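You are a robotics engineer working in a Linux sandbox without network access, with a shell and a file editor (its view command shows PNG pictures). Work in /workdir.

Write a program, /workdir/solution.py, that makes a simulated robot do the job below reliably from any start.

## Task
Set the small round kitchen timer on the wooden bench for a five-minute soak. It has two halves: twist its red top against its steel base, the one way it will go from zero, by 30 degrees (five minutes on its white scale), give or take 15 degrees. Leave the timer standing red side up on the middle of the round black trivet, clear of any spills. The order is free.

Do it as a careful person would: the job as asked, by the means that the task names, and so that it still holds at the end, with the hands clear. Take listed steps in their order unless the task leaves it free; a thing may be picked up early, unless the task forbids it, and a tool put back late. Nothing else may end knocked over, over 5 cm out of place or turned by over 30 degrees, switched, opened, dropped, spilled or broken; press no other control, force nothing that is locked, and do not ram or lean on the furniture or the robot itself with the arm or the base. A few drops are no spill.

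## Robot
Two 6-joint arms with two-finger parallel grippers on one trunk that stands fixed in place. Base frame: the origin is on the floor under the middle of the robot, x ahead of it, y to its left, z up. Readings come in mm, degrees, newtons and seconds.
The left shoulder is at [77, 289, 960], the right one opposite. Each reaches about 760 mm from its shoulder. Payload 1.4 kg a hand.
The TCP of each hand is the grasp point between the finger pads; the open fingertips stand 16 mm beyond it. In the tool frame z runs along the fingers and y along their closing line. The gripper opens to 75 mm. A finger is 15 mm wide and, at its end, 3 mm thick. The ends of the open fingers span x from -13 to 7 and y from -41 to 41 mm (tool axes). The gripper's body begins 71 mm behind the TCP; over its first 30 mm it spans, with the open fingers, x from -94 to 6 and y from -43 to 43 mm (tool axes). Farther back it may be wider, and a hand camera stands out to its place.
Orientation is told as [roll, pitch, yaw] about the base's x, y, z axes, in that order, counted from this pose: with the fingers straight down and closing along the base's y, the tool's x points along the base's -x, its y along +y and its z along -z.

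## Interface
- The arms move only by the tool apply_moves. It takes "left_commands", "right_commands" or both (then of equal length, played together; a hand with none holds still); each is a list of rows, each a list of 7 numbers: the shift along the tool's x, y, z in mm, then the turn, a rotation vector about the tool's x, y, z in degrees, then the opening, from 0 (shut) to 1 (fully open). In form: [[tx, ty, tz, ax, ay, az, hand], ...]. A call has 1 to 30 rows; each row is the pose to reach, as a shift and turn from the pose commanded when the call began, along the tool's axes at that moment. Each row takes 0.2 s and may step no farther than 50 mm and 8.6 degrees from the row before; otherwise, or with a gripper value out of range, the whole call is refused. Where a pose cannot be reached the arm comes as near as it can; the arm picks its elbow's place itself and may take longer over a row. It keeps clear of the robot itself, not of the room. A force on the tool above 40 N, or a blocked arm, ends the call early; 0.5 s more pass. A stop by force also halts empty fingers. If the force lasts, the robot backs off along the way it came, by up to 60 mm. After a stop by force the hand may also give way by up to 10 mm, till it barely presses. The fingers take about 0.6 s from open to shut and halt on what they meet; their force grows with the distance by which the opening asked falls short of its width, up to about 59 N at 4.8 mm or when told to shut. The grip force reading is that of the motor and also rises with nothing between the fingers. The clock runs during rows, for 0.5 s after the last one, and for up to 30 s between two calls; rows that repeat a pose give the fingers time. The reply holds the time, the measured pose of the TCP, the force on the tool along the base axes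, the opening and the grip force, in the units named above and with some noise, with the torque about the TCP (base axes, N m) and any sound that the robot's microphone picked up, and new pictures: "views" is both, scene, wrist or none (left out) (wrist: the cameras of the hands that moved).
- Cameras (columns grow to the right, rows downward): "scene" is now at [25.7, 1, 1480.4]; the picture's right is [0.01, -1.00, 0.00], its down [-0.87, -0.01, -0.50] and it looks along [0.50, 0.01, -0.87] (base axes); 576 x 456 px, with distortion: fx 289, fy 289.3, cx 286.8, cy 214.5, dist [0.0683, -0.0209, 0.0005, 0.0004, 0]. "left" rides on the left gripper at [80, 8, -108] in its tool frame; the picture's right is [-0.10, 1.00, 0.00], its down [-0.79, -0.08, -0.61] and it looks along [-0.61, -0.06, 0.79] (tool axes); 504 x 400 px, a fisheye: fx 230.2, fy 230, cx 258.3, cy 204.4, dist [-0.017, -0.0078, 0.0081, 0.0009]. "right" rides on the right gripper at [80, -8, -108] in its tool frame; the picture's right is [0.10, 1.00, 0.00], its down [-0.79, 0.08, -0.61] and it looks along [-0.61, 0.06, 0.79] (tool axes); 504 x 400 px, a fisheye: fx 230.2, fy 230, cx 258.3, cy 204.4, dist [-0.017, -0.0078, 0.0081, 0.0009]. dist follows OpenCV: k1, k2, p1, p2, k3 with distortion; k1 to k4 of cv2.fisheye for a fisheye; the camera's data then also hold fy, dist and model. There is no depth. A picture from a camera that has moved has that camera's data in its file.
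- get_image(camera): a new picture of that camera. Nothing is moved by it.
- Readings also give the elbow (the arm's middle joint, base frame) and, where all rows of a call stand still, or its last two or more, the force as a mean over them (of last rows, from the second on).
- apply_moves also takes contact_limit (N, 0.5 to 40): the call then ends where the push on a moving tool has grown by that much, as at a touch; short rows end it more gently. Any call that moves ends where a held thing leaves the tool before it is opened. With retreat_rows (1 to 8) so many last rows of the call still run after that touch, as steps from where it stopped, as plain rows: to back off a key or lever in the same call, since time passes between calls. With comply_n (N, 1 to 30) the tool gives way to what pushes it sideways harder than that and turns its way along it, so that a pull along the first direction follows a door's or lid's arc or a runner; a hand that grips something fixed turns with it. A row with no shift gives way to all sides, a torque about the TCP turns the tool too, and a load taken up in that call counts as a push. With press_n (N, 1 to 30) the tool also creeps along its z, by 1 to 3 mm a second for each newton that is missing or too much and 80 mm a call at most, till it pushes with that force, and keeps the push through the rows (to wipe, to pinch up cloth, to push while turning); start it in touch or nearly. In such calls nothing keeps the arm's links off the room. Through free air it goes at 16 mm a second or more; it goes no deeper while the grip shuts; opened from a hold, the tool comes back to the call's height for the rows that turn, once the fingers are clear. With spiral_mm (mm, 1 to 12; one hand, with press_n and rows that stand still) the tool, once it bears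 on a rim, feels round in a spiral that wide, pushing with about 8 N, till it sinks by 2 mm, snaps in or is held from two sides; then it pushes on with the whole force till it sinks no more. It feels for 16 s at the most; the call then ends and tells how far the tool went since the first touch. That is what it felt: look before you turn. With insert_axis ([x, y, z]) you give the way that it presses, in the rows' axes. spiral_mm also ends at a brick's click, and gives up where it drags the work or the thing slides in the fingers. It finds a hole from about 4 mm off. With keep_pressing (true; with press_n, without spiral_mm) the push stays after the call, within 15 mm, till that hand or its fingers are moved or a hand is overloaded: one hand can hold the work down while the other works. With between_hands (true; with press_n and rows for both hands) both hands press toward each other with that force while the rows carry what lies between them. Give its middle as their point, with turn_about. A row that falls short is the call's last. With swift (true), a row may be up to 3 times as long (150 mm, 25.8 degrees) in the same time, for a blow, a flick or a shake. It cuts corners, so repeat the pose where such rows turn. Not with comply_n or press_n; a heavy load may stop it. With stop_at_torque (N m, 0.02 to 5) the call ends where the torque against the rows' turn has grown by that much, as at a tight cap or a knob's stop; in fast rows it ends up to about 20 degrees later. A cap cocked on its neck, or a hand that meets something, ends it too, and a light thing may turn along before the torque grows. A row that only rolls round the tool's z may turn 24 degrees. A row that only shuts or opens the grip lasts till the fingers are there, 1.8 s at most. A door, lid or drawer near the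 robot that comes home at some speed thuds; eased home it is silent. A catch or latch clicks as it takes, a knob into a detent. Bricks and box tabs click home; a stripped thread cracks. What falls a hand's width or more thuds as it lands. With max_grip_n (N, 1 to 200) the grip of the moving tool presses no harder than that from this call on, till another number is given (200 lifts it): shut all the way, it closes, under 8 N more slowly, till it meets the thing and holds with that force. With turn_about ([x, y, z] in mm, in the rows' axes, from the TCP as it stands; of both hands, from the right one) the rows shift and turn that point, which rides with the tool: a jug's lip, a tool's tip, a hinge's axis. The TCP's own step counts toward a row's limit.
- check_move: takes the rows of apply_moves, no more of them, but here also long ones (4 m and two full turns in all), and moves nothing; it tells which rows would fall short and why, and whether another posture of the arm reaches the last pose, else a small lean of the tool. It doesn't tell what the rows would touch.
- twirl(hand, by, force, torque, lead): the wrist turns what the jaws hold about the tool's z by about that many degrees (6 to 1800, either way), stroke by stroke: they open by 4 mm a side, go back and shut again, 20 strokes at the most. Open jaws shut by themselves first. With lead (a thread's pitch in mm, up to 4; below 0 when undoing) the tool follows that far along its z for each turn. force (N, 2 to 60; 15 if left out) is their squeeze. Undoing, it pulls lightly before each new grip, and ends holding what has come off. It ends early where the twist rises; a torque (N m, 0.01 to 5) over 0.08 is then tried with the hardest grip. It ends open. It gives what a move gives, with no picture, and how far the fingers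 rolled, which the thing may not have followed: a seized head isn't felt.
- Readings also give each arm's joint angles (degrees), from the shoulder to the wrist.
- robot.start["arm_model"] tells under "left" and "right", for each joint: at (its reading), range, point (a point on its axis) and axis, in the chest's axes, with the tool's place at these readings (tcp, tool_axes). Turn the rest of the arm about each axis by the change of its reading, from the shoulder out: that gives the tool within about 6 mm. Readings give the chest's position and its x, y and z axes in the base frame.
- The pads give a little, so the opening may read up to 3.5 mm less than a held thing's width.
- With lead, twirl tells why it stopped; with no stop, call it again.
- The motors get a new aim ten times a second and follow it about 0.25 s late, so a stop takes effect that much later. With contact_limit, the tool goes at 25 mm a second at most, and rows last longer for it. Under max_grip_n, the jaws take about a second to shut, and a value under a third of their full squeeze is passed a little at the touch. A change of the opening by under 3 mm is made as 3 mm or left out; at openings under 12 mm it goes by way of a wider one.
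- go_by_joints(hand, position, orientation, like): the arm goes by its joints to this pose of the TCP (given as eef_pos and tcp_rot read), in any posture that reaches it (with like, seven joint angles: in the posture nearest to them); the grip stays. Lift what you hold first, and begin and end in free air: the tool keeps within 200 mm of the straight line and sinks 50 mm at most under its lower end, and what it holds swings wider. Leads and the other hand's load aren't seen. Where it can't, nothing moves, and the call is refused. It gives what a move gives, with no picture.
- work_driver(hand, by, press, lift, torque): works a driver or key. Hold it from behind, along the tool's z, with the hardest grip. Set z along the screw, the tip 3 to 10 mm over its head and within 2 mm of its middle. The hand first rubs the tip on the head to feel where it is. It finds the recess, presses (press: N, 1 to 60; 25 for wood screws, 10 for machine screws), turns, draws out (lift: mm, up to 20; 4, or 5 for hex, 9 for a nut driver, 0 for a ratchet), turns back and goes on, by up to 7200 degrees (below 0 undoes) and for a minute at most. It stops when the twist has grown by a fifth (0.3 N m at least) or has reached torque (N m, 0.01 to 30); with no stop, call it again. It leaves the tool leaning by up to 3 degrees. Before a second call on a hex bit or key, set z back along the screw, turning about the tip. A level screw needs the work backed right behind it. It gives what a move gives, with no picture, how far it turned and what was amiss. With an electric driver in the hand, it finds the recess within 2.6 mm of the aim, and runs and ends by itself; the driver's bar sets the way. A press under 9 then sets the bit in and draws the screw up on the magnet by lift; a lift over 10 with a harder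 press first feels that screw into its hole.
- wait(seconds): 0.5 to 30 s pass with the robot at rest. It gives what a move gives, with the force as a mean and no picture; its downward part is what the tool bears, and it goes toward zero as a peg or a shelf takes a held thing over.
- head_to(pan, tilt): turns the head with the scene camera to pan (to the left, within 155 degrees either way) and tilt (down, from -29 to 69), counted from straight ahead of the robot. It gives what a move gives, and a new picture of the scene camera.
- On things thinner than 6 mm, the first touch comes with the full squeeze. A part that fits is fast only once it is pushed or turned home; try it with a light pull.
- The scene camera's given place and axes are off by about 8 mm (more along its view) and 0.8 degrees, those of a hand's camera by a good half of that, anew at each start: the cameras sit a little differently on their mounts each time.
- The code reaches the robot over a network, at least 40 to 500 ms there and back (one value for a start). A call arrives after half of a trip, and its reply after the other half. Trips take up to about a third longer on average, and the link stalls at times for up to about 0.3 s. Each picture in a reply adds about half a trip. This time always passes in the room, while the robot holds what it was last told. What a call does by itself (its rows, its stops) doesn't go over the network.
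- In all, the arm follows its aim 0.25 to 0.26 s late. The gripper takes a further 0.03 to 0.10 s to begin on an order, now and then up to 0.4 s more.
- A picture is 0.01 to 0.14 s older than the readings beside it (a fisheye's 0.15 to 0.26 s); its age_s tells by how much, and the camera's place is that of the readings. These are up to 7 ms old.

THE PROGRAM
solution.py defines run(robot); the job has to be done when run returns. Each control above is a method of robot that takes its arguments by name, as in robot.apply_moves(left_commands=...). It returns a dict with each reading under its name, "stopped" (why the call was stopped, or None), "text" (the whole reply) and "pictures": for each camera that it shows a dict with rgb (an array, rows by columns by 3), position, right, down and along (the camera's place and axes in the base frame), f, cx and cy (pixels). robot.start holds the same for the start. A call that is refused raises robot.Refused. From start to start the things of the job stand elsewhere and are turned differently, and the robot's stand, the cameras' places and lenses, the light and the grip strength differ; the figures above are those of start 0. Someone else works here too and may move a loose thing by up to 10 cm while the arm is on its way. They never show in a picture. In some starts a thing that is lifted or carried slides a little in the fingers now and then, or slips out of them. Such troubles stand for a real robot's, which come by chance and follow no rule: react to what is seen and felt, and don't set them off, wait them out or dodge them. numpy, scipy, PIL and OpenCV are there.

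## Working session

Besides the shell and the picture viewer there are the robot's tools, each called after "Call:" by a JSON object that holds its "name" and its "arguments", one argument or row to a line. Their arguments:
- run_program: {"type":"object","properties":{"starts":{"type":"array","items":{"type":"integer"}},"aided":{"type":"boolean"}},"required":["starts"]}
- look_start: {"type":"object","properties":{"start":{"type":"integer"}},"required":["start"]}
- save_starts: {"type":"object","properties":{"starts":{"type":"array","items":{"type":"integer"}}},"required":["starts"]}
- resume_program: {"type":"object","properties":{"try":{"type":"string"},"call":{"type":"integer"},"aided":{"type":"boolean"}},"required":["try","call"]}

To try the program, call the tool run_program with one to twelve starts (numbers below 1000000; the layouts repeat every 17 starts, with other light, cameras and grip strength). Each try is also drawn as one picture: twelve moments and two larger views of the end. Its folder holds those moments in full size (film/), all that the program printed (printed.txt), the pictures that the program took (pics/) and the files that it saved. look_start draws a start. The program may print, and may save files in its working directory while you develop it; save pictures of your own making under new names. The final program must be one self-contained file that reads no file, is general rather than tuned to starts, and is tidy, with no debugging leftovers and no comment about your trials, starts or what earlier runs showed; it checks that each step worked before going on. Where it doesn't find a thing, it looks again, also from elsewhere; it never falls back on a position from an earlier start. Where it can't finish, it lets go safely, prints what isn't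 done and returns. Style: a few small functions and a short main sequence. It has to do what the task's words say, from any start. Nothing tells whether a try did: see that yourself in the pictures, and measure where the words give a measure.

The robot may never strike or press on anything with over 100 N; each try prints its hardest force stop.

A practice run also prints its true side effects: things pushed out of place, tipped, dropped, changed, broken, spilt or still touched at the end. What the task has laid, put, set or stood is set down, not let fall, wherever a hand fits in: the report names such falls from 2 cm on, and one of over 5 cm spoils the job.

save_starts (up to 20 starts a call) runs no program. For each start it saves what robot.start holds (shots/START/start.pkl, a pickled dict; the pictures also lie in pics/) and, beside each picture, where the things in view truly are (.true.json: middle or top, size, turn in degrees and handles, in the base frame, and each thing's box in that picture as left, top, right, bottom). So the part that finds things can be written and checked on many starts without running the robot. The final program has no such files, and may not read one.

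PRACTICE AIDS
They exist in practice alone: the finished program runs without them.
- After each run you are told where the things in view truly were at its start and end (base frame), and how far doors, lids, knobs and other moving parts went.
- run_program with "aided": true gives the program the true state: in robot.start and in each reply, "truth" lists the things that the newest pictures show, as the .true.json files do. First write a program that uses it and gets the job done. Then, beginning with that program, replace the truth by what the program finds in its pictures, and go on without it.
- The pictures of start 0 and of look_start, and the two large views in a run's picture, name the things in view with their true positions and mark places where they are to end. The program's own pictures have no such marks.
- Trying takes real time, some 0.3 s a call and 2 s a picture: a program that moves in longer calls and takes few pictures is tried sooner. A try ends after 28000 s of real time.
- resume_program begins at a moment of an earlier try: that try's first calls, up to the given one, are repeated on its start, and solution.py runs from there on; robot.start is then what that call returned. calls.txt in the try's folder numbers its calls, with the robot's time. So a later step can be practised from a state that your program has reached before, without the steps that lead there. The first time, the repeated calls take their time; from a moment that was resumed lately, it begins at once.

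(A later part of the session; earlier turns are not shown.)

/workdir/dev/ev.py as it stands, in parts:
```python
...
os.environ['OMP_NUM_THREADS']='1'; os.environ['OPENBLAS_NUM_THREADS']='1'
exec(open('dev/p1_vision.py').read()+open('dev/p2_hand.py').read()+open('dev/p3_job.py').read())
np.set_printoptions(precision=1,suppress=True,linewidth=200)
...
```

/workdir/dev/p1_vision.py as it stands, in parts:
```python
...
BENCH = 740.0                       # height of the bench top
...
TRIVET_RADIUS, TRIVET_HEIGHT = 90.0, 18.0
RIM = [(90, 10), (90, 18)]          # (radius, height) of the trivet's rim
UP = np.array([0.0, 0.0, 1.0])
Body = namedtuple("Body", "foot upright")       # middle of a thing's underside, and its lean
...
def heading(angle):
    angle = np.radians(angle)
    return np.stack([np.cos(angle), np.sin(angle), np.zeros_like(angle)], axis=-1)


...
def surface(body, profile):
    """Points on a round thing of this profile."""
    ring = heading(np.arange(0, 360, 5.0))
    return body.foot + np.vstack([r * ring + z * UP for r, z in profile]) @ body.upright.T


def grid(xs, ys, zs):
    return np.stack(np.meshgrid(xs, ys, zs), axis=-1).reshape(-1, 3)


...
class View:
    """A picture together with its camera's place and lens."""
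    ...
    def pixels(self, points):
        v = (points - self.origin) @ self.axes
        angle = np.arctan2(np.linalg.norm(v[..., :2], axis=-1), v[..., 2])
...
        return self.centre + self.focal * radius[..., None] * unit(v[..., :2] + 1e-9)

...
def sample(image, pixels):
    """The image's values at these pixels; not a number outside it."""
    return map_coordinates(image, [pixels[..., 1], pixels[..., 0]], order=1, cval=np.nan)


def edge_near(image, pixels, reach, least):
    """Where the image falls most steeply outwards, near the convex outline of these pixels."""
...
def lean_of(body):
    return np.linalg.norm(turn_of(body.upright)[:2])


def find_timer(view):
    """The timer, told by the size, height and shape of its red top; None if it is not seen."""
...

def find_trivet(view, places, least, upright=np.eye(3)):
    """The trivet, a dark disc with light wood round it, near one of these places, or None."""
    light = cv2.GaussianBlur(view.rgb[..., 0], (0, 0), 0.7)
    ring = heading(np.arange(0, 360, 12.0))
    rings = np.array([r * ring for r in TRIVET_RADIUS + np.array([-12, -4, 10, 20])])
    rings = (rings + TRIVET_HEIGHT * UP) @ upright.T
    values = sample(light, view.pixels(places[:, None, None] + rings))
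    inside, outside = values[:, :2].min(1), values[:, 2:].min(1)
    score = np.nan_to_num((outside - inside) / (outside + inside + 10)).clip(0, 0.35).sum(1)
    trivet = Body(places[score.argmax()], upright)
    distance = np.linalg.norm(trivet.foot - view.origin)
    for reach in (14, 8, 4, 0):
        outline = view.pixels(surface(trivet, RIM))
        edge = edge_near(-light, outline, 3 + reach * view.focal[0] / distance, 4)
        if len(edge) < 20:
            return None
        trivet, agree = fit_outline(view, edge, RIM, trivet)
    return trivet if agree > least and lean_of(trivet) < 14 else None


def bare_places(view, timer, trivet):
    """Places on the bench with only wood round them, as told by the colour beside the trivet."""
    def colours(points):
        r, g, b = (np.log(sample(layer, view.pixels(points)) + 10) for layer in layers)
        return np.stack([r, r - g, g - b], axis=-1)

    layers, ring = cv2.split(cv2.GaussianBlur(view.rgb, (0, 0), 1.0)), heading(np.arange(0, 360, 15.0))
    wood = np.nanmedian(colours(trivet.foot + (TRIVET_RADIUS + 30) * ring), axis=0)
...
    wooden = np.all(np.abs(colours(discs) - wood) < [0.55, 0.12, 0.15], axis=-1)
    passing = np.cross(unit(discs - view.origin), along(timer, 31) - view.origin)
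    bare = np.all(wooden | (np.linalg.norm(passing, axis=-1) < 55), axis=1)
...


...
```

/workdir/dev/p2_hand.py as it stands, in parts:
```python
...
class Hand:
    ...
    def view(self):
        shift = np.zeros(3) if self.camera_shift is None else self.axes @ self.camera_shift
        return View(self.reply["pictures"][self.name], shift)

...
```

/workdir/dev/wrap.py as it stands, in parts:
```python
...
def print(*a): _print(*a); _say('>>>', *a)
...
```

View /workdir/dev/v.png

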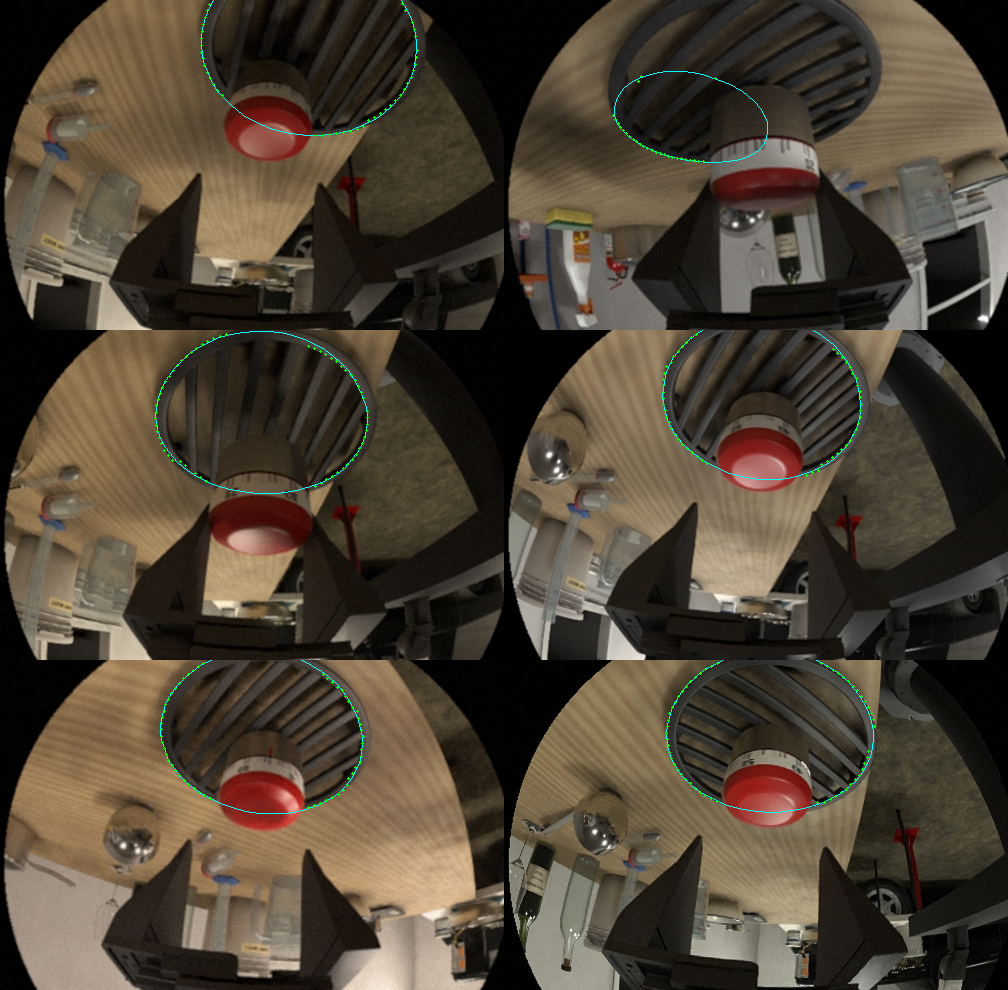

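```bash
cd /workdir; cat > dev/evh.py <<'E'
import sys,pickle,glob,time,os,json
os.environ['OMP_NUM_THREADS']='1'; os.environ['OPENBLAS_NUM_THREADS']='1'
exec(open('dev/p1_vision.py').read()+open('dev/p2_hand.py').read()+open('dev/p3_job.py').read())
np.set_printoptions(precision=1,suppress=True,linewidth=200)
from multiprocessing import Pool
_f=fit_outline; last={}
def fit_outline(*a,**k):
    o=_f(*a,**k); last['n']=o[1]; return o
def one(r):
    log=pickle.load(open(r+'/log.pkl','rb')); out=[]
    L=[(i,l[2]) for i,l in enumerate(log) if 'scene' in l[2].get('pictures',{}) and 'survey' in l[0]]
    for i,rep in L[:1]+L[1:][-1:]:
        tr={o['name']:o for o in rep.get('truth') or [] if 'centre' in o}
        if 'trivet' not in tr or 'kitchen timer' not in tr or tr['kitchen timer']['tilt']>30: continue
        v=View(rep['pictures']['scene']); t=find_timer(v)
        k=find_trivet(v,grid(range(330, 760, 10), range(-450, 451, 10), BENCH),55)
        if not t or not k: out.append((r[5:],i,'timer' if k else 'trivet')); continue
        K=np.array(tr['trivet']['centre']); T=np.array(tr['kitchen timer']['centre'])
        out.append((r[5:],i,np.r_[(k.foot-K)[:2],(t.foot-k.foot-T+K)[:2]],last['n'],len(bare_places(v,t,k))))
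    return out
runs=[r for g in sys.argv[1:] for r in sorted(glob.glob('runs/'+g))]
with Pool(2) as p: res=sum(p.map(one,runs),[])
ok=[x for x in res if len(x)>3]
print([x for x in res if len(x)==3]); e=np.array([x[2] for x in ok]); a=np.array([x[3] for x in ok])
print(len(ok),'mean',e.mean(0),'sd',e.std(0),'max',abs(e).max(0),'agree',np.sort(a)[:12],'bare',sorted(x[4] for x in ok)[:8])
E
python3 dev/evh.py '009*' '01[0-5]*'
python3 - <<'E'
s=open('dev/p1_vision.py').read()
a=s.index("def find_trivet("); b=s.index("def bare_places(")
s=s[:a]+'''def find_trivet(view, places, least, upright=np.eye(3)):
    """The trivet, a dark disc with warm wood round it, near one of these places, or None."""
    wood = cv2.GaussianBlur(view.rgb[..., 0] - 0.7 * view.rgb[..., 2], (0, 0), 0.7)
    wood /= np.nanpercentile(wood, 90)
    ring = heading(np.arange(0, 360, 12.0))
    rings = np.array([r * ring for r in TRIVET_RADIUS + np.array([-12, -4, 10, 20])])
    rings = (rings + TRIVET_HEIGHT * UP) @ upright.T
    values = sample(wood, view.pixels(places[:, None, None] + rings))
    score = np.nan_to_num(values[:, 2:].min(1) - values[:, :2].max(1)).clip(0, 0.4).sum(1)
    trivet = Body(places[score.argmax()], upright)
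    distance = np.linalg.norm(trivet.foot - view.origin)
    for reach in (14, 8, 4, 0):
        outline = view.pixels(surface(trivet, RIM))
        edge = edge_near(-wood, outline, 3 + reach * view.focal[0] / distance, 0.04)
        if len(edge) < 20:
            return None
        trivet, agree = fit_outline(view, edge, RIM, trivet)
    return trivet if agree > least and lean_of(trivet) < 14 else None


'''+s[b:]
open('dev/p1_vision.py','w').write(s)
E
python3 dev/ev.py '009*' '01[0-5]*'; python3 dev/evh.py '009*' '01[0-5]*'
```

```text
[]
47 mean [-6.3  1.9  6.6 -0.7] sd [12.2 12.7  7.2  3. ] max [27.9 27.6 17.7  7.7] agree [86 87 87 88 89 89 89 89 89 89 89 89] bare [328, 328, 328, 328, 328, 329, 329, 329]
[('012_start20', 93, 'no trivet')]
206 mean [ 0.7 -0.2  2.5] sd [1.6 1.3 0.8] max [7.8 5.7 4.1] agree [33 33 34 35 35 36 36 36 37 37 37 37] dt 0.20
('012_start20', 56, array([ 7.8, -5.7,  0.3]), np.int64(44))
('012_start20', 199, array([ 6.3, -3.1, -3.5]), np.int64(43))
('012_start20', 129, array([ 5.6, -1.5, -4.1]), np.int64(49))
('015_start14', 20, array([6.1, 1.4, 1.8]), np.int64(43))
('012_start14', 21, array([5.7, 2.6, 0.9]), np.int64(37))
('011_start26', 43, array([4.7, 3.9, 0.2]), np.int64(43))
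[]
47 mean [-6.   2.   6.3 -0.8] sd [12.2 12.7  7.2  3. ] max [27.7 27.7 17.3  7.7] agree [81 84 87 89 90 90 90 90 90 90 90 90] bare [328, 328, 328, 328, 328, 329, 329, 329]
```

```bash
cd /workdir; cat dev/build.sh; wc -l dev/*.py; cat dev/p1_vision.py
```

```text
#!/bin/bash
cd /workdir; cat dev/p1_vision.py dev/p2_hand.py dev/p3_job.py > solution.py
if [ "$1" != final ]; then for f in "$@"; do cat dev/$f.py >> solution.py; done; cat dev/wrap.py >> solution.py; fi
python3 -m py_compile solution.py && wc -l solution.py
   38 dev/base.py
   19 dev/calib.py
   22 dev/drop.py
   21 dev/e1.py
   31 dev/e2.py
   18 dev/e3.py
   48 dev/e4.py
   28 dev/e5.py
   35 dev/ev.py
   25 dev/evh.py
   26 dev/fitprof.py
   30 dev/g1.py
   29 dev/kin.py
   12 dev/left.py
  250 dev/p1_vision.py
  151 dev/p2_hand.py
  248 dev/p3_job.py
  251 dev/p3_old.py
   28 dev/reach.py
    7 dev/reachmap.py
   22 dev/stats.py
   19 dev/stiff.py
   21 dev/t2.py
   17 dev/t3.py
   19 dev/t4.py
   18 dev/t5.py
   20 dev/t6.py
    8 dev/t7.py
   20 dev/t8.py
   15 dev/t9.py
   15 dev/t_start.py
   22 dev/tips.py
   11 dev/tips2.py
   15 dev/tips3.py
   59 dev/vis.py
   48 dev/wrap.py
 1666 total
"""Set the kitchen timer to five minutes and stand it on the middle of the trivet.

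One hand takes the red top, presses the steel base on to the bench so that it stays put, and
twists. The setting is then read off the scale, and the timer is carried low to the trivet.
Lengths are in mm and angles in degrees, in the robot's base frame.
"""
from collections import namedtuple

import cv2
import numpy as np
from scipy.ndimage import gaussian_filter1d, map_coordinates
from scipy.optimize import least_squares
from scipy.spatial.transform import Rotation

BENCH = 740.0                       # height of the bench top
TIMER_RADIUS = 31.0
CAP = [(31, 49), (29.5, 54), (27, 56), (15, 60.9), (0, 62)]     # (radius, height) of the red top
POINTER_HEIGHTS = np.arange(26.0, 32.0)                         # the red mark on the steel base
NUMERAL_HEIGHTS = np.arange(42.0, 47.1, 0.5)                    # one numeral every 60 degrees
TRIVET_RADIUS, TRIVET_HEIGHT = 90.0, 18.0
RIM = [(90, 10), (90, 18)]          # (radius, height) of the trivet's rim

UP = np.array([0.0, 0.0, 1.0])
Body = namedtuple("Body", "foot upright")       # middle of a thing's underside, and its lean


class Mishap(Exception):
    """A step did not work out: the hands withdraw and the bench is looked over anew."""


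# ---------------------------------------------------------------- geometry

def unit(v):
    return v / np.linalg.norm(v, axis=-1, keepdims=True)


def wrap(angle):
    return (angle + 180) % 360 - 180


def bearing(v):
    return np.degrees(np.arctan2(v[1], v[0]))


def heading(angle):
    angle = np.radians(angle)
    return np.stack([np.cos(angle), np.sin(angle), np.zeros_like(angle)], axis=-1)


def apart(a, b):
    """Distance across the bench."""
    return np.linalg.norm((a - b)[..., :2], axis=-1)


def turned(vector):
    return Rotation.from_rotvec(vector, degrees=True).as_matrix()


def turn_of(matrix):
    return Rotation.from_matrix(matrix).as_rotvec(degrees=True)


def along(body, height):
    return body.foot + height * body.upright[:, 2]


def surface(body, profile):
    """Points on a round thing of this profile."""
    ring = heading(np.arange(0, 360, 5.0))
    return body.foot + np.vstack([r * ring + z * UP for r, z in profile]) @ body.upright.T


def grid(xs, ys, zs):
    return np.stack(np.meshgrid(xs, ys, zs), axis=-1).reshape(-1, 3)


# ---------------------------------------------------------------- seeing

class View:
    """A picture together with its camera's place and lens."""

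    def __init__(self, picture, shift=0.0):
        self.rgb = picture["rgb"].astype(np.float32)
        self.origin = np.asarray(picture["position"]) + shift
        self.axes = np.column_stack([picture[key] for key in ("right", "down", "along")])
        self.focal = np.array([picture["f"], picture["fy"]])
        self.centre = np.array([picture["cx"], picture["cy"]])
        fisheye, k = picture["model"] == "fisheye", np.asarray(picture["dist"])
        self.angles = np.linspace(0, 1.5 if fisheye else 1.0, 400)
        t, k = (self.angles, k) if fisheye else (np.tan(self.angles), k[[0, 1, 4]])
        self.radii = t * np.polyval([*k[::-1], 1], t * t)

    def pixels(self, points):
        v = (points - self.origin) @ self.axes
        angle = np.arctan2(np.linalg.norm(v[..., :2], axis=-1), v[..., 2])
        radius = np.interp(angle, self.angles, self.radii)
        return self.centre + self.focal * radius[..., None] * unit(v[..., :2] + 1e-9)

    def rays(self, pixels):
        m = (pixels - self.centre) / self.focal + 1e-9
        angle = np.interp(np.linalg.norm(m, axis=-1), self.radii, self.angles)[..., None]
        return np.concatenate([np.sin(angle) * unit(m), np.cos(angle)], axis=-1) @ self.axes.T

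    def blank_out(self, points):
        """Make the part of the picture that these points span count as unknown."""
        cv2.fillConvexPoly(self.rgb, cv2.convexHull(np.int32(self.pixels(points))), [np.nan] * 3)

    def redness(self):
        """About 0 on wood and grey and over 1 on red, whatever the colour cast."""
        r, g, b = np.log(cv2.GaussianBlur(self.rgb, (0, 0), 0.7) + 10).transpose(2, 0, 1)
        hue, warmth, lit = r - 2 * g + b, r - g, g > np.median(g)
        return np.minimum(hue - np.median(hue[lit]), 1.5 * (warmth - np.median(warmth[lit])))


def sample(image, pixels):
    """The image's values at these pixels; not a number outside it."""
    return map_coordinates(image, [pixels[..., 1], pixels[..., 0]], order=1, cval=np.nan)


def edge_near(image, pixels, reach, least):
    """Where the image falls most steeply outwards, near the convex outline of these pixels."""
    hull = cv2.convexHull(pixels.astype(np.float32))[:, 0]
    hull = np.vstack([hull, hull[:1]])
    length = np.r_[0, np.cumsum(np.linalg.norm(np.diff(hull, axis=0), axis=1))]
    stations = np.linspace(0, length[-1], 90, endpoint=False)
    points = np.column_stack([np.interp(stations, length, hull[:, k]) for k in (0, 1)])
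    normals = unit(np.roll(points, -2, 0) - np.roll(points, 2, 0))[:, ::-1] * [1, -1]
    steps = np.arange(-reach, reach + 0.1, 0.25)
    values = sample(image, points[:, None] + steps[:, None] * normals[:, None])
    fall = np.nan_to_num(-4 * gaussian_filter1d(values, 3, order=1, mode="nearest"))
    return (points + steps[fall.argmax(1), None] * normals)[fall.max(1) > least]


def fit_outline(view, edge, profile, guess, glossy=False):
    """The pose at which a round thing shows this edge, and the number of points that agree.

    On a glossy thing, an edge inside the outline may be just that of a sheen and counts less.
    """
    rays = view.rays(edge)
    middle = unit(guess.foot + profile[0][1] * UP - view.origin)
    across = unit(np.cross(middle, view.axes[:, 0]))
    frame = np.column_stack([across, np.cross(middle, across), middle])
    sides = heading(np.arange(0, 360, 3.0))[:, :2].T
    height_weight = np.sum((guess.foot - view.origin) ** 2) / 4e5     # size tells little from afar

    def extents(directions):
        local = directions @ frame
        return local[:, :2] / np.maximum(local[:, 2:], 1e-3) @ sides

    def body(x):
        return Body(guess.foot + x[:3], turned([x[3], x[4], 0]) @ guess.upright)

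    def misses(x):
        return (seen - extents(surface(body(x), profile) - view.origin).max(0)).max(1) * view.focal[0]

    def residuals(x, outer, inner):
        miss = misses(x)
        scale = np.where(miss > 0, outer, inner)
        softened = scale * np.sign(miss) * np.sqrt(np.log1p((miss / scale) ** 2))
        return np.r_[softened, height_weight * (guess.foot[2] + x[2] - BENCH), x[3:] / 3]

    seen, x = extents(rays), np.zeros(5)
    for scales in ((3.0, 0.9 if glossy else 3.0), (0.6, 0.6)):
        x = least_squares(residuals, x, args=scales, ftol=1e-3, max_nfev=20).x
    return body(x), np.sum(np.abs(misses(x)) < 1.0)


def lean_of(body):
    return np.linalg.norm(turn_of(body.upright)[:2])


def find_timer(view):
    """The timer, told by the size, height and shape of its red top; None if it is not seen."""
    mask = cv2.morphologyEx(np.uint8(view.redness() > 0.45), cv2.MORPH_OPEN, np.ones((3, 3)))
    red = view.rgb[..., 0] - 1.25 * view.rgb[..., 1]
    best, most = None, 42
    for blob in cv2.findContours(mask, cv2.RETR_EXTERNAL, cv2.CHAIN_APPROX_NONE)[0]:
        if cv2.contourArea(blob) < 50:
            continue
        rays = view.rays(blob[:, 0])
        middle = unit(rays.mean(0))
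        distance = TIMER_RADIUS / np.linalg.norm(np.cross(rays, middle), axis=1).max()
        foot = view.origin + distance * middle - CAP[1][1] * UP
        if abs(foot[2] - BENCH - 15) > 30 + 0.2 * distance:
            continue
        edge = edge_near(red, blob[:, 0], 4, 5)
        if len(edge) > most:
            timer, agree = fit_outline(view, edge, CAP, Body(foot, np.eye(3)), glossy=True)
            on_bench = 280 < timer.foot[0] < 800 and abs(timer.foot[1]) < 550
            if agree > most and on_bench and lean_of(timer) < 45:
                best, most = timer, agree
    return best


def find_trivet(view, places, least, upright=np.eye(3)):
    """The trivet, a dark disc with warm wood round it, near one of these places, or None."""
    wood = cv2.GaussianBlur(view.rgb[..., 0] - 0.7 * view.rgb[..., 2], (0, 0), 0.7)
    wood /= np.nanpercentile(wood, 90)
    ring = heading(np.arange(0, 360, 12.0))
    rings = np.array([r * ring for r in TRIVET_RADIUS + np.array([-12, -4, 10, 20])])
    rings = (rings + TRIVET_HEIGHT * UP) @ upright.T
    values = sample(wood, view.pixels(places[:, None, None] + rings))
    score = np.nan_to_num(values[:, 2:].min(1) - values[:, :2].max(1)).clip(0, 0.4).sum(1)
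    trivet = Body(places[score.argmax()], upright)
    distance = np.linalg.norm(trivet.foot - view.origin)
    for reach in (14, 8, 4, 0):
        outline = view.pixels(surface(trivet, RIM))
        edge = edge_near(-wood, outline, 3 + reach * view.focal[0] / distance, 0.04)
        if len(edge) < 20:
            return None
        trivet, agree = fit_outline(view, edge, RIM, trivet)
    return trivet if agree > least and lean_of(trivet) < 14 else None


def bare_places(view, timer, trivet):
    """Places on the bench with only wood round them, as told by the colour beside the trivet."""
    def colours(points):
        r, g, b = (np.log(sample(layer, view.pixels(points)) + 10) for layer in layers)
        return np.stack([r, r - g, g - b], axis=-1)

    layers, ring = cv2.split(cv2.GaussianBlur(view.rgb, (0, 0), 1.0)), heading(np.arange(0, 360, 15.0))
    wood = np.nanmedian(colours(trivet.foot + (TRIVET_RADIUS + 30) * ring), axis=0)
    places = trivet.foot * [1, 0, 0] + grid(range(-20, 61, 10), range(-350, 351, 10), BENCH)
    discs = places[:, None] + np.vstack([radius * ring for radius in (12, 28, 44, 60, 75)])
    wooden = np.all(np.abs(colours(discs) - wood) < [0.55, 0.12, 0.15], axis=-1)
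    passing = np.cross(unit(discs - view.origin), along(timer, 31) - view.origin)
    bare = np.all(wooden | (np.linalg.norm(passing, axis=-1) < 55), axis=1)
    return places[bare & (apart(places, trivet.foot) > TRIVET_RADIUS + 85)]


def read_dial(view, timer):
    """The way the pointer faces and the angle that it shows on the scale; None if it is hidden."""
    towards = timer.upright.T @ (view.origin - timer.foot)
    half = np.degrees(np.arccos(TIMER_RADIUS / max(apart(towards, 0), 50))) - 15
    angles = bearing(towards) + np.arange(-half, half)

    def around(image, heights):
        wall = TIMER_RADIUS * heading(angles) + heights[:, None, None] * UP
        return sample(image, view.pixels(timer.foot + wall @ timer.upright.T)).mean(0)

    red, white = around(view.redness(), POINTER_HEIGHTS), around(view.rgb[..., 1], NUMERAL_HEIGHTS)
    if np.isnan(red + white).any() or red.max() - np.median(red) < 0.2:
        return None
    pointer = angles[gaussian_filter1d(red, 1.5).argmax()]
    paper = cv2.morphologyEx(white[None], cv2.MORPH_CLOSE, np.ones((1, 25)))[0]
    ink = (0.92 - white / paper).clip(0)
    phase = np.degrees(np.angle(np.sum(ink * np.exp(6j * np.radians(angles))))) / 6
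    if ink.sum() < 0.5:
        return None
    return pointer, (pointer - phase + 7) % 60 - 7
```

```bash
cd /workdir; cat dev/p2_hand.py; cat dev/p3_job.py; cat dev/wrap.py
```

```text
# ---------------------------------------------------------------- the hands

FINGERS_DOWN = np.diag([-1.0, 1.0, -1.0])
FINGERTIP = np.array([7.0, 0.0, 16.0])          # tool frame, between the open fingers' corners
FINGER_GAP = 75.0
JOINT_STIFFNESS = np.array([80, 80, 80, 80, 10, 10, 10.0])      # N m per radian
MOST_BEND = 7.0                                 # a joint that gives more counts as blocked


def posture(yaw, tilt, axis=UP):
    """Tool axes with the fingers leaning `tilt` towards the bearing `yaw`, closing across `axis`."""
    roll = -np.degrees(np.arctan2(axis @ heading(yaw + 90), axis[2]))
    return turned(yaw * UP) @ turned([roll, 0, 0]) @ turned([0, -tilt, 0]) @ FINGERS_DOWN


def finger_corner(patch, outwards, downwards):
    """Inner edge and tip of the dark finger in a patch, or None if it does not stand out."""
    level = (np.percentile(patch[downwards > 20], 20) + np.median(patch[downwards < 20])) / 2
    labels = cv2.connectedComponents(np.uint8(patch < level))[1]
    finger = labels == np.bincount(labels[-1], weights=labels[-1] > 0).argmax()
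    top = finger.any(1).argmax()
    inner = outwards[finger[top + 24:top + 80].argmax(1)]
    wedge = top > 0 and len(inner) > 40 and 320 < finger[top:top + 24].sum() < 700
    clean = wedge and inner.std() < 0.7 and inner.min() > outwards[0]
    return (np.median(inner), downwards[top]) if clean else None


class Hand:
    """One arm: its readings, the pose last commanded, and its camera."""

    def __init__(self, robot, name):
        self.robot, self.name = robot, name
        self.model = robot.start["arm_model"][name]
        self.shoulder = np.array(self.model["point"][0]) + robot.start["chest position"]
        self.note(robot.start)
        self.aim, self.aim_axes, self.opening = self.tcp, self.axes, 1.0
        self.brightest, self.camera_shift = 0.0, None
        self.calibrate()

    def note(self, reply):
        self.reply = reply
        self.tcp = np.array(reply[f"{self.name}_eef_pos"])
        turn = Rotation.from_euler("xyz", reply[f"{self.name}_tcp_rot"], degrees=True)
        self.axes = turn.as_matrix() @ FINGERS_DOWN

    def facing(self, place):
        return bearing(place - self.shoulder)

    def tilt_for(self, place):
        """The least tilt of the fingers with which the hand reaches this place."""
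        return (apart(place, self.shoulder) - 455) / 4.3

    def swing(self, place, tilt):
        """How far the hand can turn aside at this place and still reach it."""
        share = np.clip((self.tilt_for(place) + 3) / tilt, 0, 1)
        return min(np.degrees(np.arccos(share)), 58)

    def follow(self, poses, look=False):
        """Command these poses one after another; tell whether the call ran as asked."""
        back, settling = self.aim_axes.T, poses[-1:] * 2 if look else []
        rows = [[*back @ (point - self.aim), *turn_of(back @ axes), self.opening]
                for point, axes in poses + settling]
        self.note(self.robot.apply_moves(**{f"{self.name}_commands": np.array(rows).tolist()},
                                         views="wrist" if look else "none"))
        whole = not self.reply["stopped"] and "out of reach" not in self.reply["text"]
        self.aim, self.aim_axes = poses[-1] if whole else (self.tcp, self.axes)
        return whole

    def command(self, point, axes, step=30.0, turn_step=6.0, look=False):
        """Command this pose along a straight line."""
        shift, turn = point - self.aim, turn_of(axes @ self.aim_axes.T)
        count = max(np.linalg.norm(shift) / step, np.linalg.norm(turn) / turn_step, 1)
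        shares = np.linspace(0, 1, min(int(np.ceil(count)), 28) + 1)[1:]
        poses = [(self.aim + s * shift, turned(s * turn) @ self.aim_axes) for s in shares]
        return self.follow(poses, look)

    def steer(self, shift, axes=None, **how):
        """Shift the hand as it is read, and turn it to these axes, allowing for its lag."""
        turn = np.eye(3) if axes is None else axes @ self.axes.T
        return self.command(self.aim + shift, turn @ self.aim_axes, **how)

    def set_opening(self, opening, look=False):
        self.opening = opening
        self.steer(np.zeros(3), look=look)

    def check_hold(self):
        if abs(self.reply[f"{self.name}_gripper_width"] - 2 * TIMER_RADIUS) > 6:
            raise Mishap("the timer is not between the fingers")

    def let_go(self):
        """Ease off, open, and rise clear of whatever is between the fingers."""
        self.command(self.tcp, self.axes)
        self.set_opening(1.0)
        self.command(self.tcp + 60 * UP, self.axes, step=15)

    def park(self):
        """Withdraw to the side, out of the head camera's view of the bench."""
        rest = np.array([300, np.sign(self.shoulder[1]) * 380, 1000])
        if np.linalg.norm(self.tcp - rest) < 30:
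            return
        if self.opening < 1 or self.tcp[2] < BENCH + 110:
            self.let_go()
        self.command(rest, posture(0, 0), look=self.camera_shift is None)
        self.calibrate()

    def linkage(self, bends=0.0):
        """The tool's place and turn, and how each joint moves it, with the joints bent further."""
        angles = np.array(self.reply[f"{self.name}_joint angles"]) - self.model["at"] + bends
        points, axes = np.array(self.model["point"]), np.array(self.model["axis"])
        turn, offset = np.eye(3), np.zeros(3)
        for k, angle in enumerate(angles):
            points[k], axes[k] = turn @ points[k] + offset, turn @ axes[k]
            step = turned(axes[k] * angle)
            turn, offset = step @ turn, points[k] + step @ (offset - points[k])
        tcp = turn @ self.model["tcp"] + offset
        return tcp, turn, np.cross(axes, tcp - points)

    def give(self, force):
        """The shifts and turns of the command by which the soft joints build up this force."""
        tcp, turn, levers = self.linkage()
        bends = np.degrees(levers @ force / 1000 / JOINT_STIFFNESS)
        bends *= min(1, MOST_BEND / np.abs(bends).max())
        bent = (self.linkage(share * bends) for share in np.linspace(0, 1, 11))
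        return [(bent_tcp - tcp, bent_turn @ turn.T) for bent_tcp, bent_turn, _ in bent]

    def view(self):
        shift = np.zeros(3) if self.camera_shift is None else self.axes @ self.camera_shift
        return View(self.reply["pictures"][self.name], shift)

    def calibrate(self):
        """Find how the camera truly sits from the open fingertips, the same in every picture."""
        if self.camera_shift is not None:
            return
        view = self.view()
        self.brightest = np.maximum(self.brightest, view.rgb[..., 0])
        sight = FINGERTIP - self.axes.T @ (view.origin - self.tcp)
        side = np.array([0.0, 1.0, 0.0])
        down = unit(np.cross(sight, side))
        outwards, downwards = np.arange(20, 70, 0.25), np.arange(-18, 36, 0.25)
        corners = []
        for sign in (-1, 1):
            plane = FINGERTIP + sign * outwards[:, None] * side + downwards[:, None, None] * down
            patch = sample(self.brightest, view.pixels(self.tcp + plane @ self.axes.T))
            corners.append(finger_corner(patch, outwards, downwards))
        if None in corners or abs(corners[0][1] - corners[1][1]) > 2:
            return
        (left, left_tip), (right, right_tip) = corners
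        seen = sight + side * (right - left) / 2 + down * (left_tip + right_tip) / 2
        self.camera_shift = sight - seen * FINGER_GAP / (left + right)


# ---------------------------------------------------------------- handling the timer

GRIP = 54.0                     # height of the grasp point over the timer's foot
HOVER = 45.0                    # height of the open hand over the grasp point while it looks
CARRY = 35.0                    # height of the carried timer over the bench
PRESS = 15.0                    # newtons on the base that keep it from turning along
LEVEL = 13.0                    # a smaller lean of the timer may be just the hand's own
MOST_TILT = 54.0                # with more, the hand's camera comes too near the bench
DOUBT = 50.0                    # how far a thing may be from where the head camera saw it


def sight_timer(hand):
    hand.calibrate()
    timer = find_timer(hand.view())
    if timer is None:
        raise Mishap("the timer is not where it was seen")
    return timer


def sight_trivet(hand, timer, place):
    """The trivet in the hand's picture, even if it has been moved from this place; or None."""
    view, near = hand.view(), range(-130, 131, 10)
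    view.blank_out(surface(timer, [(TIMER_RADIUS, 0), *CAP]))
    level = timer.upright if lean_of(timer) < LEVEL else np.eye(3)
    return find_trivet(view, [*place[:2], BENCH] + grid(near, near, range(-16, 17, 8)), 30, level)


def hover(hand, timer, yaw, tilt, height=HOVER):
    hand.command(along(timer, GRIP) + height * UP, posture(yaw, tilt, timer.upright[:, 2]), look=True)
    return sight_timer(hand)


def inspect(hand, place):
    """Look at the timer from close by, going round it till the pointer shows."""
    timer = Body(place, np.eye(3))
    views = [(0, 2 * HOVER)] * int(apart(hand.tcp, place) > 40) + [(side, HOVER) for side in (0, 1, -1)]
    for side, height in views:
        tilt = np.clip(hand.tilt_for(timer.foot) + 7, 30, MOST_TILT)
        yaw = hand.facing(timer.foot) + side * hand.swing(timer.foot, tilt)
        timer = hover(hand, timer, yaw, tilt, height)
        if height == HOVER:
            dial = read_dial(hand.view(), timer)
            if dial or lean_of(timer) > LEVEL:
                break
    return timer, *(dial or (None, None))


def grasp(hand, timer, yaw, tilt):
    """Steer the open fingers down round the red top by the camera, and shut them."""
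    place = timer.foot
    timer = hover(hand, timer, yaw, tilt)
    if hand.camera_shift is None:
        raise Mishap("the fingertips cannot be made out")
    for attempt in range(12):
        if apart(timer.foot, place) > 30:
            raise Mishap("the timer has been moved")
        miss = timer.upright.T @ (hand.tcp - timer.foot) - GRIP * UP
        aside, above = apart(miss, 0), miss[2]
        if aside < 4 + attempt / 4 and abs(above) < 2.5 + attempt / 6:
            hand.set_opening(0.0)
            hand.check_hold()
            return timer
        height = 35 if aside > 7 or attempt == 0 else 12 if above > 22 else 0
        axes = posture(yaw, tilt, timer.upright[:, 2]) if attempt == 0 else None
        hand.steer(along(timer, GRIP + height) - hand.tcp, axes, step=12, look=True)
        timer = sight_timer(hand)
    raise Mishap("the fingers do not get round the timer")


def twist(hand, timer, angle):
    """Turn the red top clockwise by this angle, pressing the base down so that it stays."""
    tilt = np.clip(hand.tilt_for(timer.foot) + 5, 15, MOST_TILT)
    timer = grasp(hand, timer, hand.facing(timer.foot) + angle / 2, tilt)
    point, axes = hand.tcp, hand.axes
    twisted = turned(-angle * timer.upright[:, 2]) @ axes
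    ramp = hand.give(-PRESS * UP)
    pressing = [(point + shift, bend @ axes) for shift, bend in ramp]
    easing = [(point + shift, bend @ twisted) for shift, bend in ramp[::-1]]
    if hand.follow(pressing) and hand.command(*easing[0], turn_step=3):
        hand.follow(easing)
    hand.let_go()


def lift(hand, height):
    for _ in range(4):
        if hand.tcp[2] < height - 3:
            hand.steer((height - hand.tcp[2]) * UP, step=10)
            hand.check_hold()


def travel(hand, point, axes):
    """Carry the timer in short legs, making up for the arm's sag after each."""
    start, start_axes, turn = hand.tcp, hand.axes, turn_of(axes @ hand.axes.T)
    legs = int(max(np.linalg.norm(point - start) / 70, np.linalg.norm(turn) / 35)) + 1
    for share in np.arange(1, legs + 1) / legs:
        hand.steer(start + share * (point - start) - hand.tcp, turned(share * turn) @ start_axes,
                   step=15, look=share == 1)
        hand.check_hold()


def set_down(hand, target):
    """Lower the hand to about this point, at last in small steps, till the timer is borne."""
    for _ in range(20):
        before = hand.tcp[2]
        step = np.clip(before - target[2] - 6, 5, 15)
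        hand.steer([*(target - hand.tcp)[:2].clip(-step / 2, step / 2), -step], step=5)
        hand.check_hold()
        stuck, lag = before - hand.tcp[2] < 0.4 * step, hand.tcp[2] - hand.aim[2]
        if stuck and lag > (2 if hand.tcp[2] < target[2] + 6 else 9):
            break
    place = hand.tcp - GRIP * UP
    hand.let_go()
    return place


def centre_over(hand, place):
    """Bring the held timer over the trivet's middle; the point to lower the hand to, or None."""
    for _ in range(5):
        timer = find_timer(hand.view())
        trivet = timer and sight_trivet(hand, timer, place)
        if not trivet:
            return None
        place, miss = trivet.foot, trivet.upright.T @ (timer.foot - trivet.foot)
        target = hand.tcp - miss + TRIVET_HEIGHT * UP
        if apart(miss, 0) < 8:
            return target
        travel(hand, target + (CARRY - TRIVET_HEIGHT) * UP, hand.axes)
    return None


def carry(hand, timer, pointer, goal, reader, trivet):
    """Stand the timer at the goal, turned so that the reader's camera will see the pointer."""
    place, farthest = timer.foot, goal + DOUBT * heading(hand.facing(goal)) * (goal is trivet)
    tilt = np.clip(max(hand.tilt_for(place), hand.tilt_for(farthest)) + 7, 27, MOST_TILT)
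    sweep = hand.facing(goal) - hand.facing(place)
    turn = 180 if pointer is None else wrap(reader.facing(goal) + 180 - pointer - sweep)
    half = turn / 2 * (lean_of(timer) < LEVEL)
    first, last = (np.clip(half, -hand.swing(p, tilt), hand.swing(p, tilt)) for p in (place, farthest))
    timer = grasp(hand, timer, hand.facing(place) - first, tilt)
    home, home_axes = hand.tcp, hand.axes
    floor = home[2] - TRIVET_HEIGHT * (apart(place, trivet) < TRIVET_RADIUS)
    lift(hand, floor + CARRY)
    righting = turned(-0.6 * turn_of(timer.upright) * (lean_of(timer) > LEVEL))
    turning = turned((first + sweep + last) * UP)
    travel(hand, np.r_[goal[:2], floor + CARRY], turning @ righting @ home_axes)
    target = centre_over(hand, goal) if goal is trivet else np.r_[goal[:2], floor]
    if target is None:
        travel(hand, np.r_[home[:2], floor + CARRY], home_axes)
        set_down(hand, home)
        raise Mishap("the trivet is not where it was seen")
    return set_down(hand, target)


# ---------------------------------------------------------------- the job

SETTING = 30.0                  # five minutes
SPARE = 4.0                     # the clockwork runs back a little before the job is over


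def overviews(robot, hands):
    """Pictures of the whole bench, one after another from different places."""
    for pan, tilt in ((0, 58), (20, 48), (-20, 48)):
        yield View(robot.head_to(pan=pan, tilt=tilt)["pictures"]["scene"])
    for hand in hands:
        for y in (0.7 * hand.shoulder[1], 0):
            hand.command(np.array([350, y, 1000]), posture(0, 10), look=True)
            hand.calibrate()
            yield hand.view()
        hand.park()


def survey(robot, hands):
    """Where the timer and the trivet are, and the bare places on the bench."""
    for hand in hands:
        hand.park()
    timer, trivet = None, None
    bench = grid(range(330, 760, 10), range(-450, 451, 10), BENCH)
    for view in overviews(robot, hands):
        timer = timer or find_timer(view)
        if not trivet:
            trivet, trivet_view = find_trivet(view, bench, 55), view
        if timer and trivet:
            return timer.foot, trivet.foot, bare_places(trivet_view, timer, trivet)
    raise Mishap(f"the {'trivet' if timer else 'timer'} cannot be found")


def hand_over_spot(bare, trivet, hands):
    """A bare place beside the trivet that both hands reach with ease."""
    if not len(bare):
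        raise Mishap("there is no bare place on the bench")
    strain = np.max([hand.tilt_for(bare) for hand in hands], axis=0)
    return bare[np.argmin(apart(bare, trivet) + 10 * strain)]


def stands_centred(hand, timer, place):
    trivet = apart(timer.foot, place) < 130 and sight_trivet(hand, timer, place)
    if not trivet:
        return False
    miss = trivet.upright.T @ (timer.foot - trivet.foot) - TRIVET_HEIGHT * UP
    return np.linalg.norm(miss) < 15 and (trivet.upright.T @ timer.upright)[2, 2] > 0.98


def nearest(hands, place):
    return min(hands, key=lambda hand: hand.tilt_for(place))


def work(robot, hands, done):
    """Look at the timer and do what is due, till it is seen to be on the trivet and set."""
    place, trivet, bare = survey(robot, hands)
    setter = nearest(hands, trivet)
    for _ in range(8):
        hand = setter if setter.tilt_for(place) < 42 else nearest(hands, place)
        for other in set(hands) - {hand}:
            other.park()
        timer, pointer, setting = inspect(hand, place)
        place = timer.foot
        done["placed"] = stands_centred(hand, timer, trivet)
        done["set"] = pointer is not None and abs(setting - SETTING) < 7
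        if all(done.values()):
            return
        if done["placed"] and pointer is not None:
            twist(hand, timer, SETTING + SPARE - setting)
        elif hand.tilt_for(place) < MOST_TILT:
            direct = hand is setter or hand.tilt_for(trivet) < 36
            goal = trivet if direct else hand_over_spot(bare, trivet, hands)
            place = carry(hand, timer, pointer, goal, setter, trivet)
    raise Mishap("the steps do not lead to the end")


def run(robot):
    hands = [Hand(robot, name) for name in ("left", "right")]
    done = {"set": False, "placed": False}
    for _ in range(6):
        try:
            work(robot, hands, done)
            place, trivet, _ = survey(robot, hands)
            done["placed"] = apart(place, trivet) < 35
        except (Mishap, robot.Refused) as mishap:
            print("Trouble:", mishap)
            continue
        if all(done.values()):
            print("The timer is set to five minutes and stands on the middle of the trivet.")
            return
    for hand in hands:
        hand.park()
    print("Not done: the timer is not seen to be", " or ".join(step for step in done if not done[step]))


# ======== development wrapper
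import pickle as _pk, time as _tm
np.set_printoptions(precision=1, suppress=True, linewidth=220)
_trace = open('trace.txt', 'w'); _print = print
def _say(*a): _print(*a, file=_trace, flush=True)
def print(*a): _print(*a); _say('>>>', *a)
class _Proxy:
    def __init__(s, r): s._r = r; s.start = r.start; s.Refused = r.Refused; s.log = [('start', {}, r.start, {})]
    def __getattr__(s, name):
        f = getattr(s._r, name)
        def call(**kw):
            import sys
            rep = f(**kw); fr = sys._getframe(1); names = []; me = fr.f_locals.get('self')
            while fr and len(names) < 6 and fr.f_code.co_name != '_run': names.append(fr.f_code.co_name); fr = fr.f_back
            names = [n for n in names if n not in ('command', 'follow', 'steer', 'run', '<module>')]
            extra = {'shift': getattr(me, 'camera_shift', None), 'hand': getattr(me, 'name', None)}
            s.log.append(('/'.join(names[::-1]), kw, rep, extra))
            t = ''
            if True:
                for o in rep.get('truth', []) or []:
                    if o['name'] == 'trivet' and 'top' in o: t += ' K%s' % o['top'][:2]
                    if o['name'] == 'dial': t += ' dial %s' % o['now']
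                    if o['name'] == 'kitchen timer': t += ' base %s yaw %s tilt %s' % (o['centre'], o['yaw'], o['tilt'])
            h = extra['hand']; line = '#%d %s t%s' % (len(s.log) - 1, s.log[-1][0], rep.get('t'))
            if h and name == 'apply_moves':
                row = np.array(kw[h + '_commands'][-1]); aim = me.aim + me.aim_axes @ row[:3]; p = np.array(rep[h + '_eef_pos'])
                line += ' %s p%s r%s lag%s F%s w%s' % (h[0], p, np.array(rep[h + '_tcp_rot']), p - aim, np.array(rep[h + '_contact_force']), rep[h + '_gripper_width'])
            _say(line, rep.get('stopped') or '', t)
            for l in rep['text'].split('\n'):
                if not l.startswith(('t:', 'left_', 'right_', 'chest', 'head', 'left joints', 'right joints', 'taken', 'stops so far')): _say('      !!', l)
            return rep
        return call
def _spy(name):
    f = globals()[name]
    def g(*a, **k):
        o = f(*a, **k)
        _say('      ', name, (o.foot, turn_of(o.upright)[:2]) if isinstance(o, Body) else np.array(o) if o is not None else None)
        return o
    globals()[name] = g
for _n in ('find_timer', 'find_trivet', 'read_dial'): _spy(_n)
_inner = run
def _run(p): _inner(p)
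def run(robot):
    p = _Proxy(robot)
    try: _run(p)
    finally: _pk.dump(p.log, open('log.pkl', 'wb'))
```

```bash
cd /workdir; dev/build.sh; cat dev/steps.sh dev/tr.sh dev/f.sh; ls runs | tail -20
```

```text
697 solution.py
#!/bin/bash
# one line per phase
python3 - "$@" <<'P'
import sys,re
for r in sys.argv[1:]:
    print('==',r); last=None; out=''
    for l in open(f'/workdir/runs/{r}/trace.txt'):
        if l.startswith('#'):
            w=l.split(); ph=w[1].replace('work/','').split('/')[0]
            m=re.search(r'dial (\S+) base \[(\S+), (\S+), (\S+)\] yaw (\S+) tilt (\S+)',l)
            if ph!=last and ph in('carry','twist','survey','inspect'):
                out+=f"\n {w[0]} {w[2]} {ph} {w[3] if w[3] in 'lr' else ''} "+(f"d{m[1]} ({float(m[2]):.0f},{float(m[3]):.0f},{float(m[4]):.0f}) ptr{(float(m[5])+90)%360-180:.0f} tilt{m[6]}" if m else ''); last=ph
        elif 'read_dial' in l: out+=' '+re.sub(r'\s+',' ',l.split('read_dial')[1]).strip()
        elif l.startswith('>>>') or '!!' in l and 'so far' not in l: out+=' '+l.strip()[:110]
    print(out[1:])
P
#!/bin/bash
# usage: tr.sh rundir from to
awk -v a=$2 -v b=$3 '/^#/{n=substr($1,2)+0} n>=a&&n<=b' /workdir/runs/$1/trace.txt | sed -E 's/work\///; s/array//g; s/ +/ /g; s/\[ /[/g; s/\.0([],])/\1/g; s/find_timer/T/; s/find_trivet/K/; s/ F\[[^]]*\]//; s/ K\[.*//' | awk '/^#/{printf "\n%s",$0;next}{printf " |%s",$0}' | cut -c1-${4:-250}; echo
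#!/bin/bash
awk -v a=$2 -v b=$3 '/^#/{n=substr($1,2)+0} n>=a&&n<=b' /workdir/runs/$1/trace.txt | grep '^#' | sed -E 's/work\///; s/ +/ /g; s/\[ /[/g; s/ K\[.*//; s/\.0([],])/\1/g' | cut -c1-${4:-200}; echo
011_start25
011_start26
011_start27
011_start28
012_start14
012_start15
012_start2
012_start20
012_start6
013_start14
013_start16
013_start2
013_start20
013_start5
013_start6
014_start14
015_start14
015_start20
015_start5
015_start6
```

Call:
{"name": "run_program", "arguments": {
  "starts": [24],
  "aided": true
}}

```text
start 24: the program ran to its end; ended at 1555 s after 954 calls; force stops 0; side effects: none; picture: runs/016_start24/film.png
truly, at the start (base frame, mm): dial middle [630.0, 198.0, 788.0], turned to 0.0 degrees (shut 0.0, open 355.0); kitchen timer middle [630.0, 198.0, 757.0], turned -62.0 degrees; trivet top [543.0, -64.0, 758.0], turned 154.0 degrees; trivet middle [543.0, -64.0, 749.0], turned 154.0 degrees
truly, at the end (base frame, mm): dial middle [551.0, 121.0, 788.0], turned to 0.0 degrees (shut 0.0, open 355.0); kitchen timer middle [551.0, 121.0, 757.0], turned -49.0 degrees; trivet top [543.0, -64.0, 758.0], turned 154.0 degrees
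truly, parts that move: dial turns from 0 (shut) to 355 (open) degrees: 0 at the start, 0 to 0.7 on the way, 0 at the end
Trouble: the steps do not lead to the end
Trouble: the steps do not lead to the end
Trouble: the steps do not lead to the end
Trouble: the steps do not lead to the end
Trouble: the steps do not lead to the end
Trouble: the steps do not lead to the end
Not done: the timer is not seen to be set or placed
```

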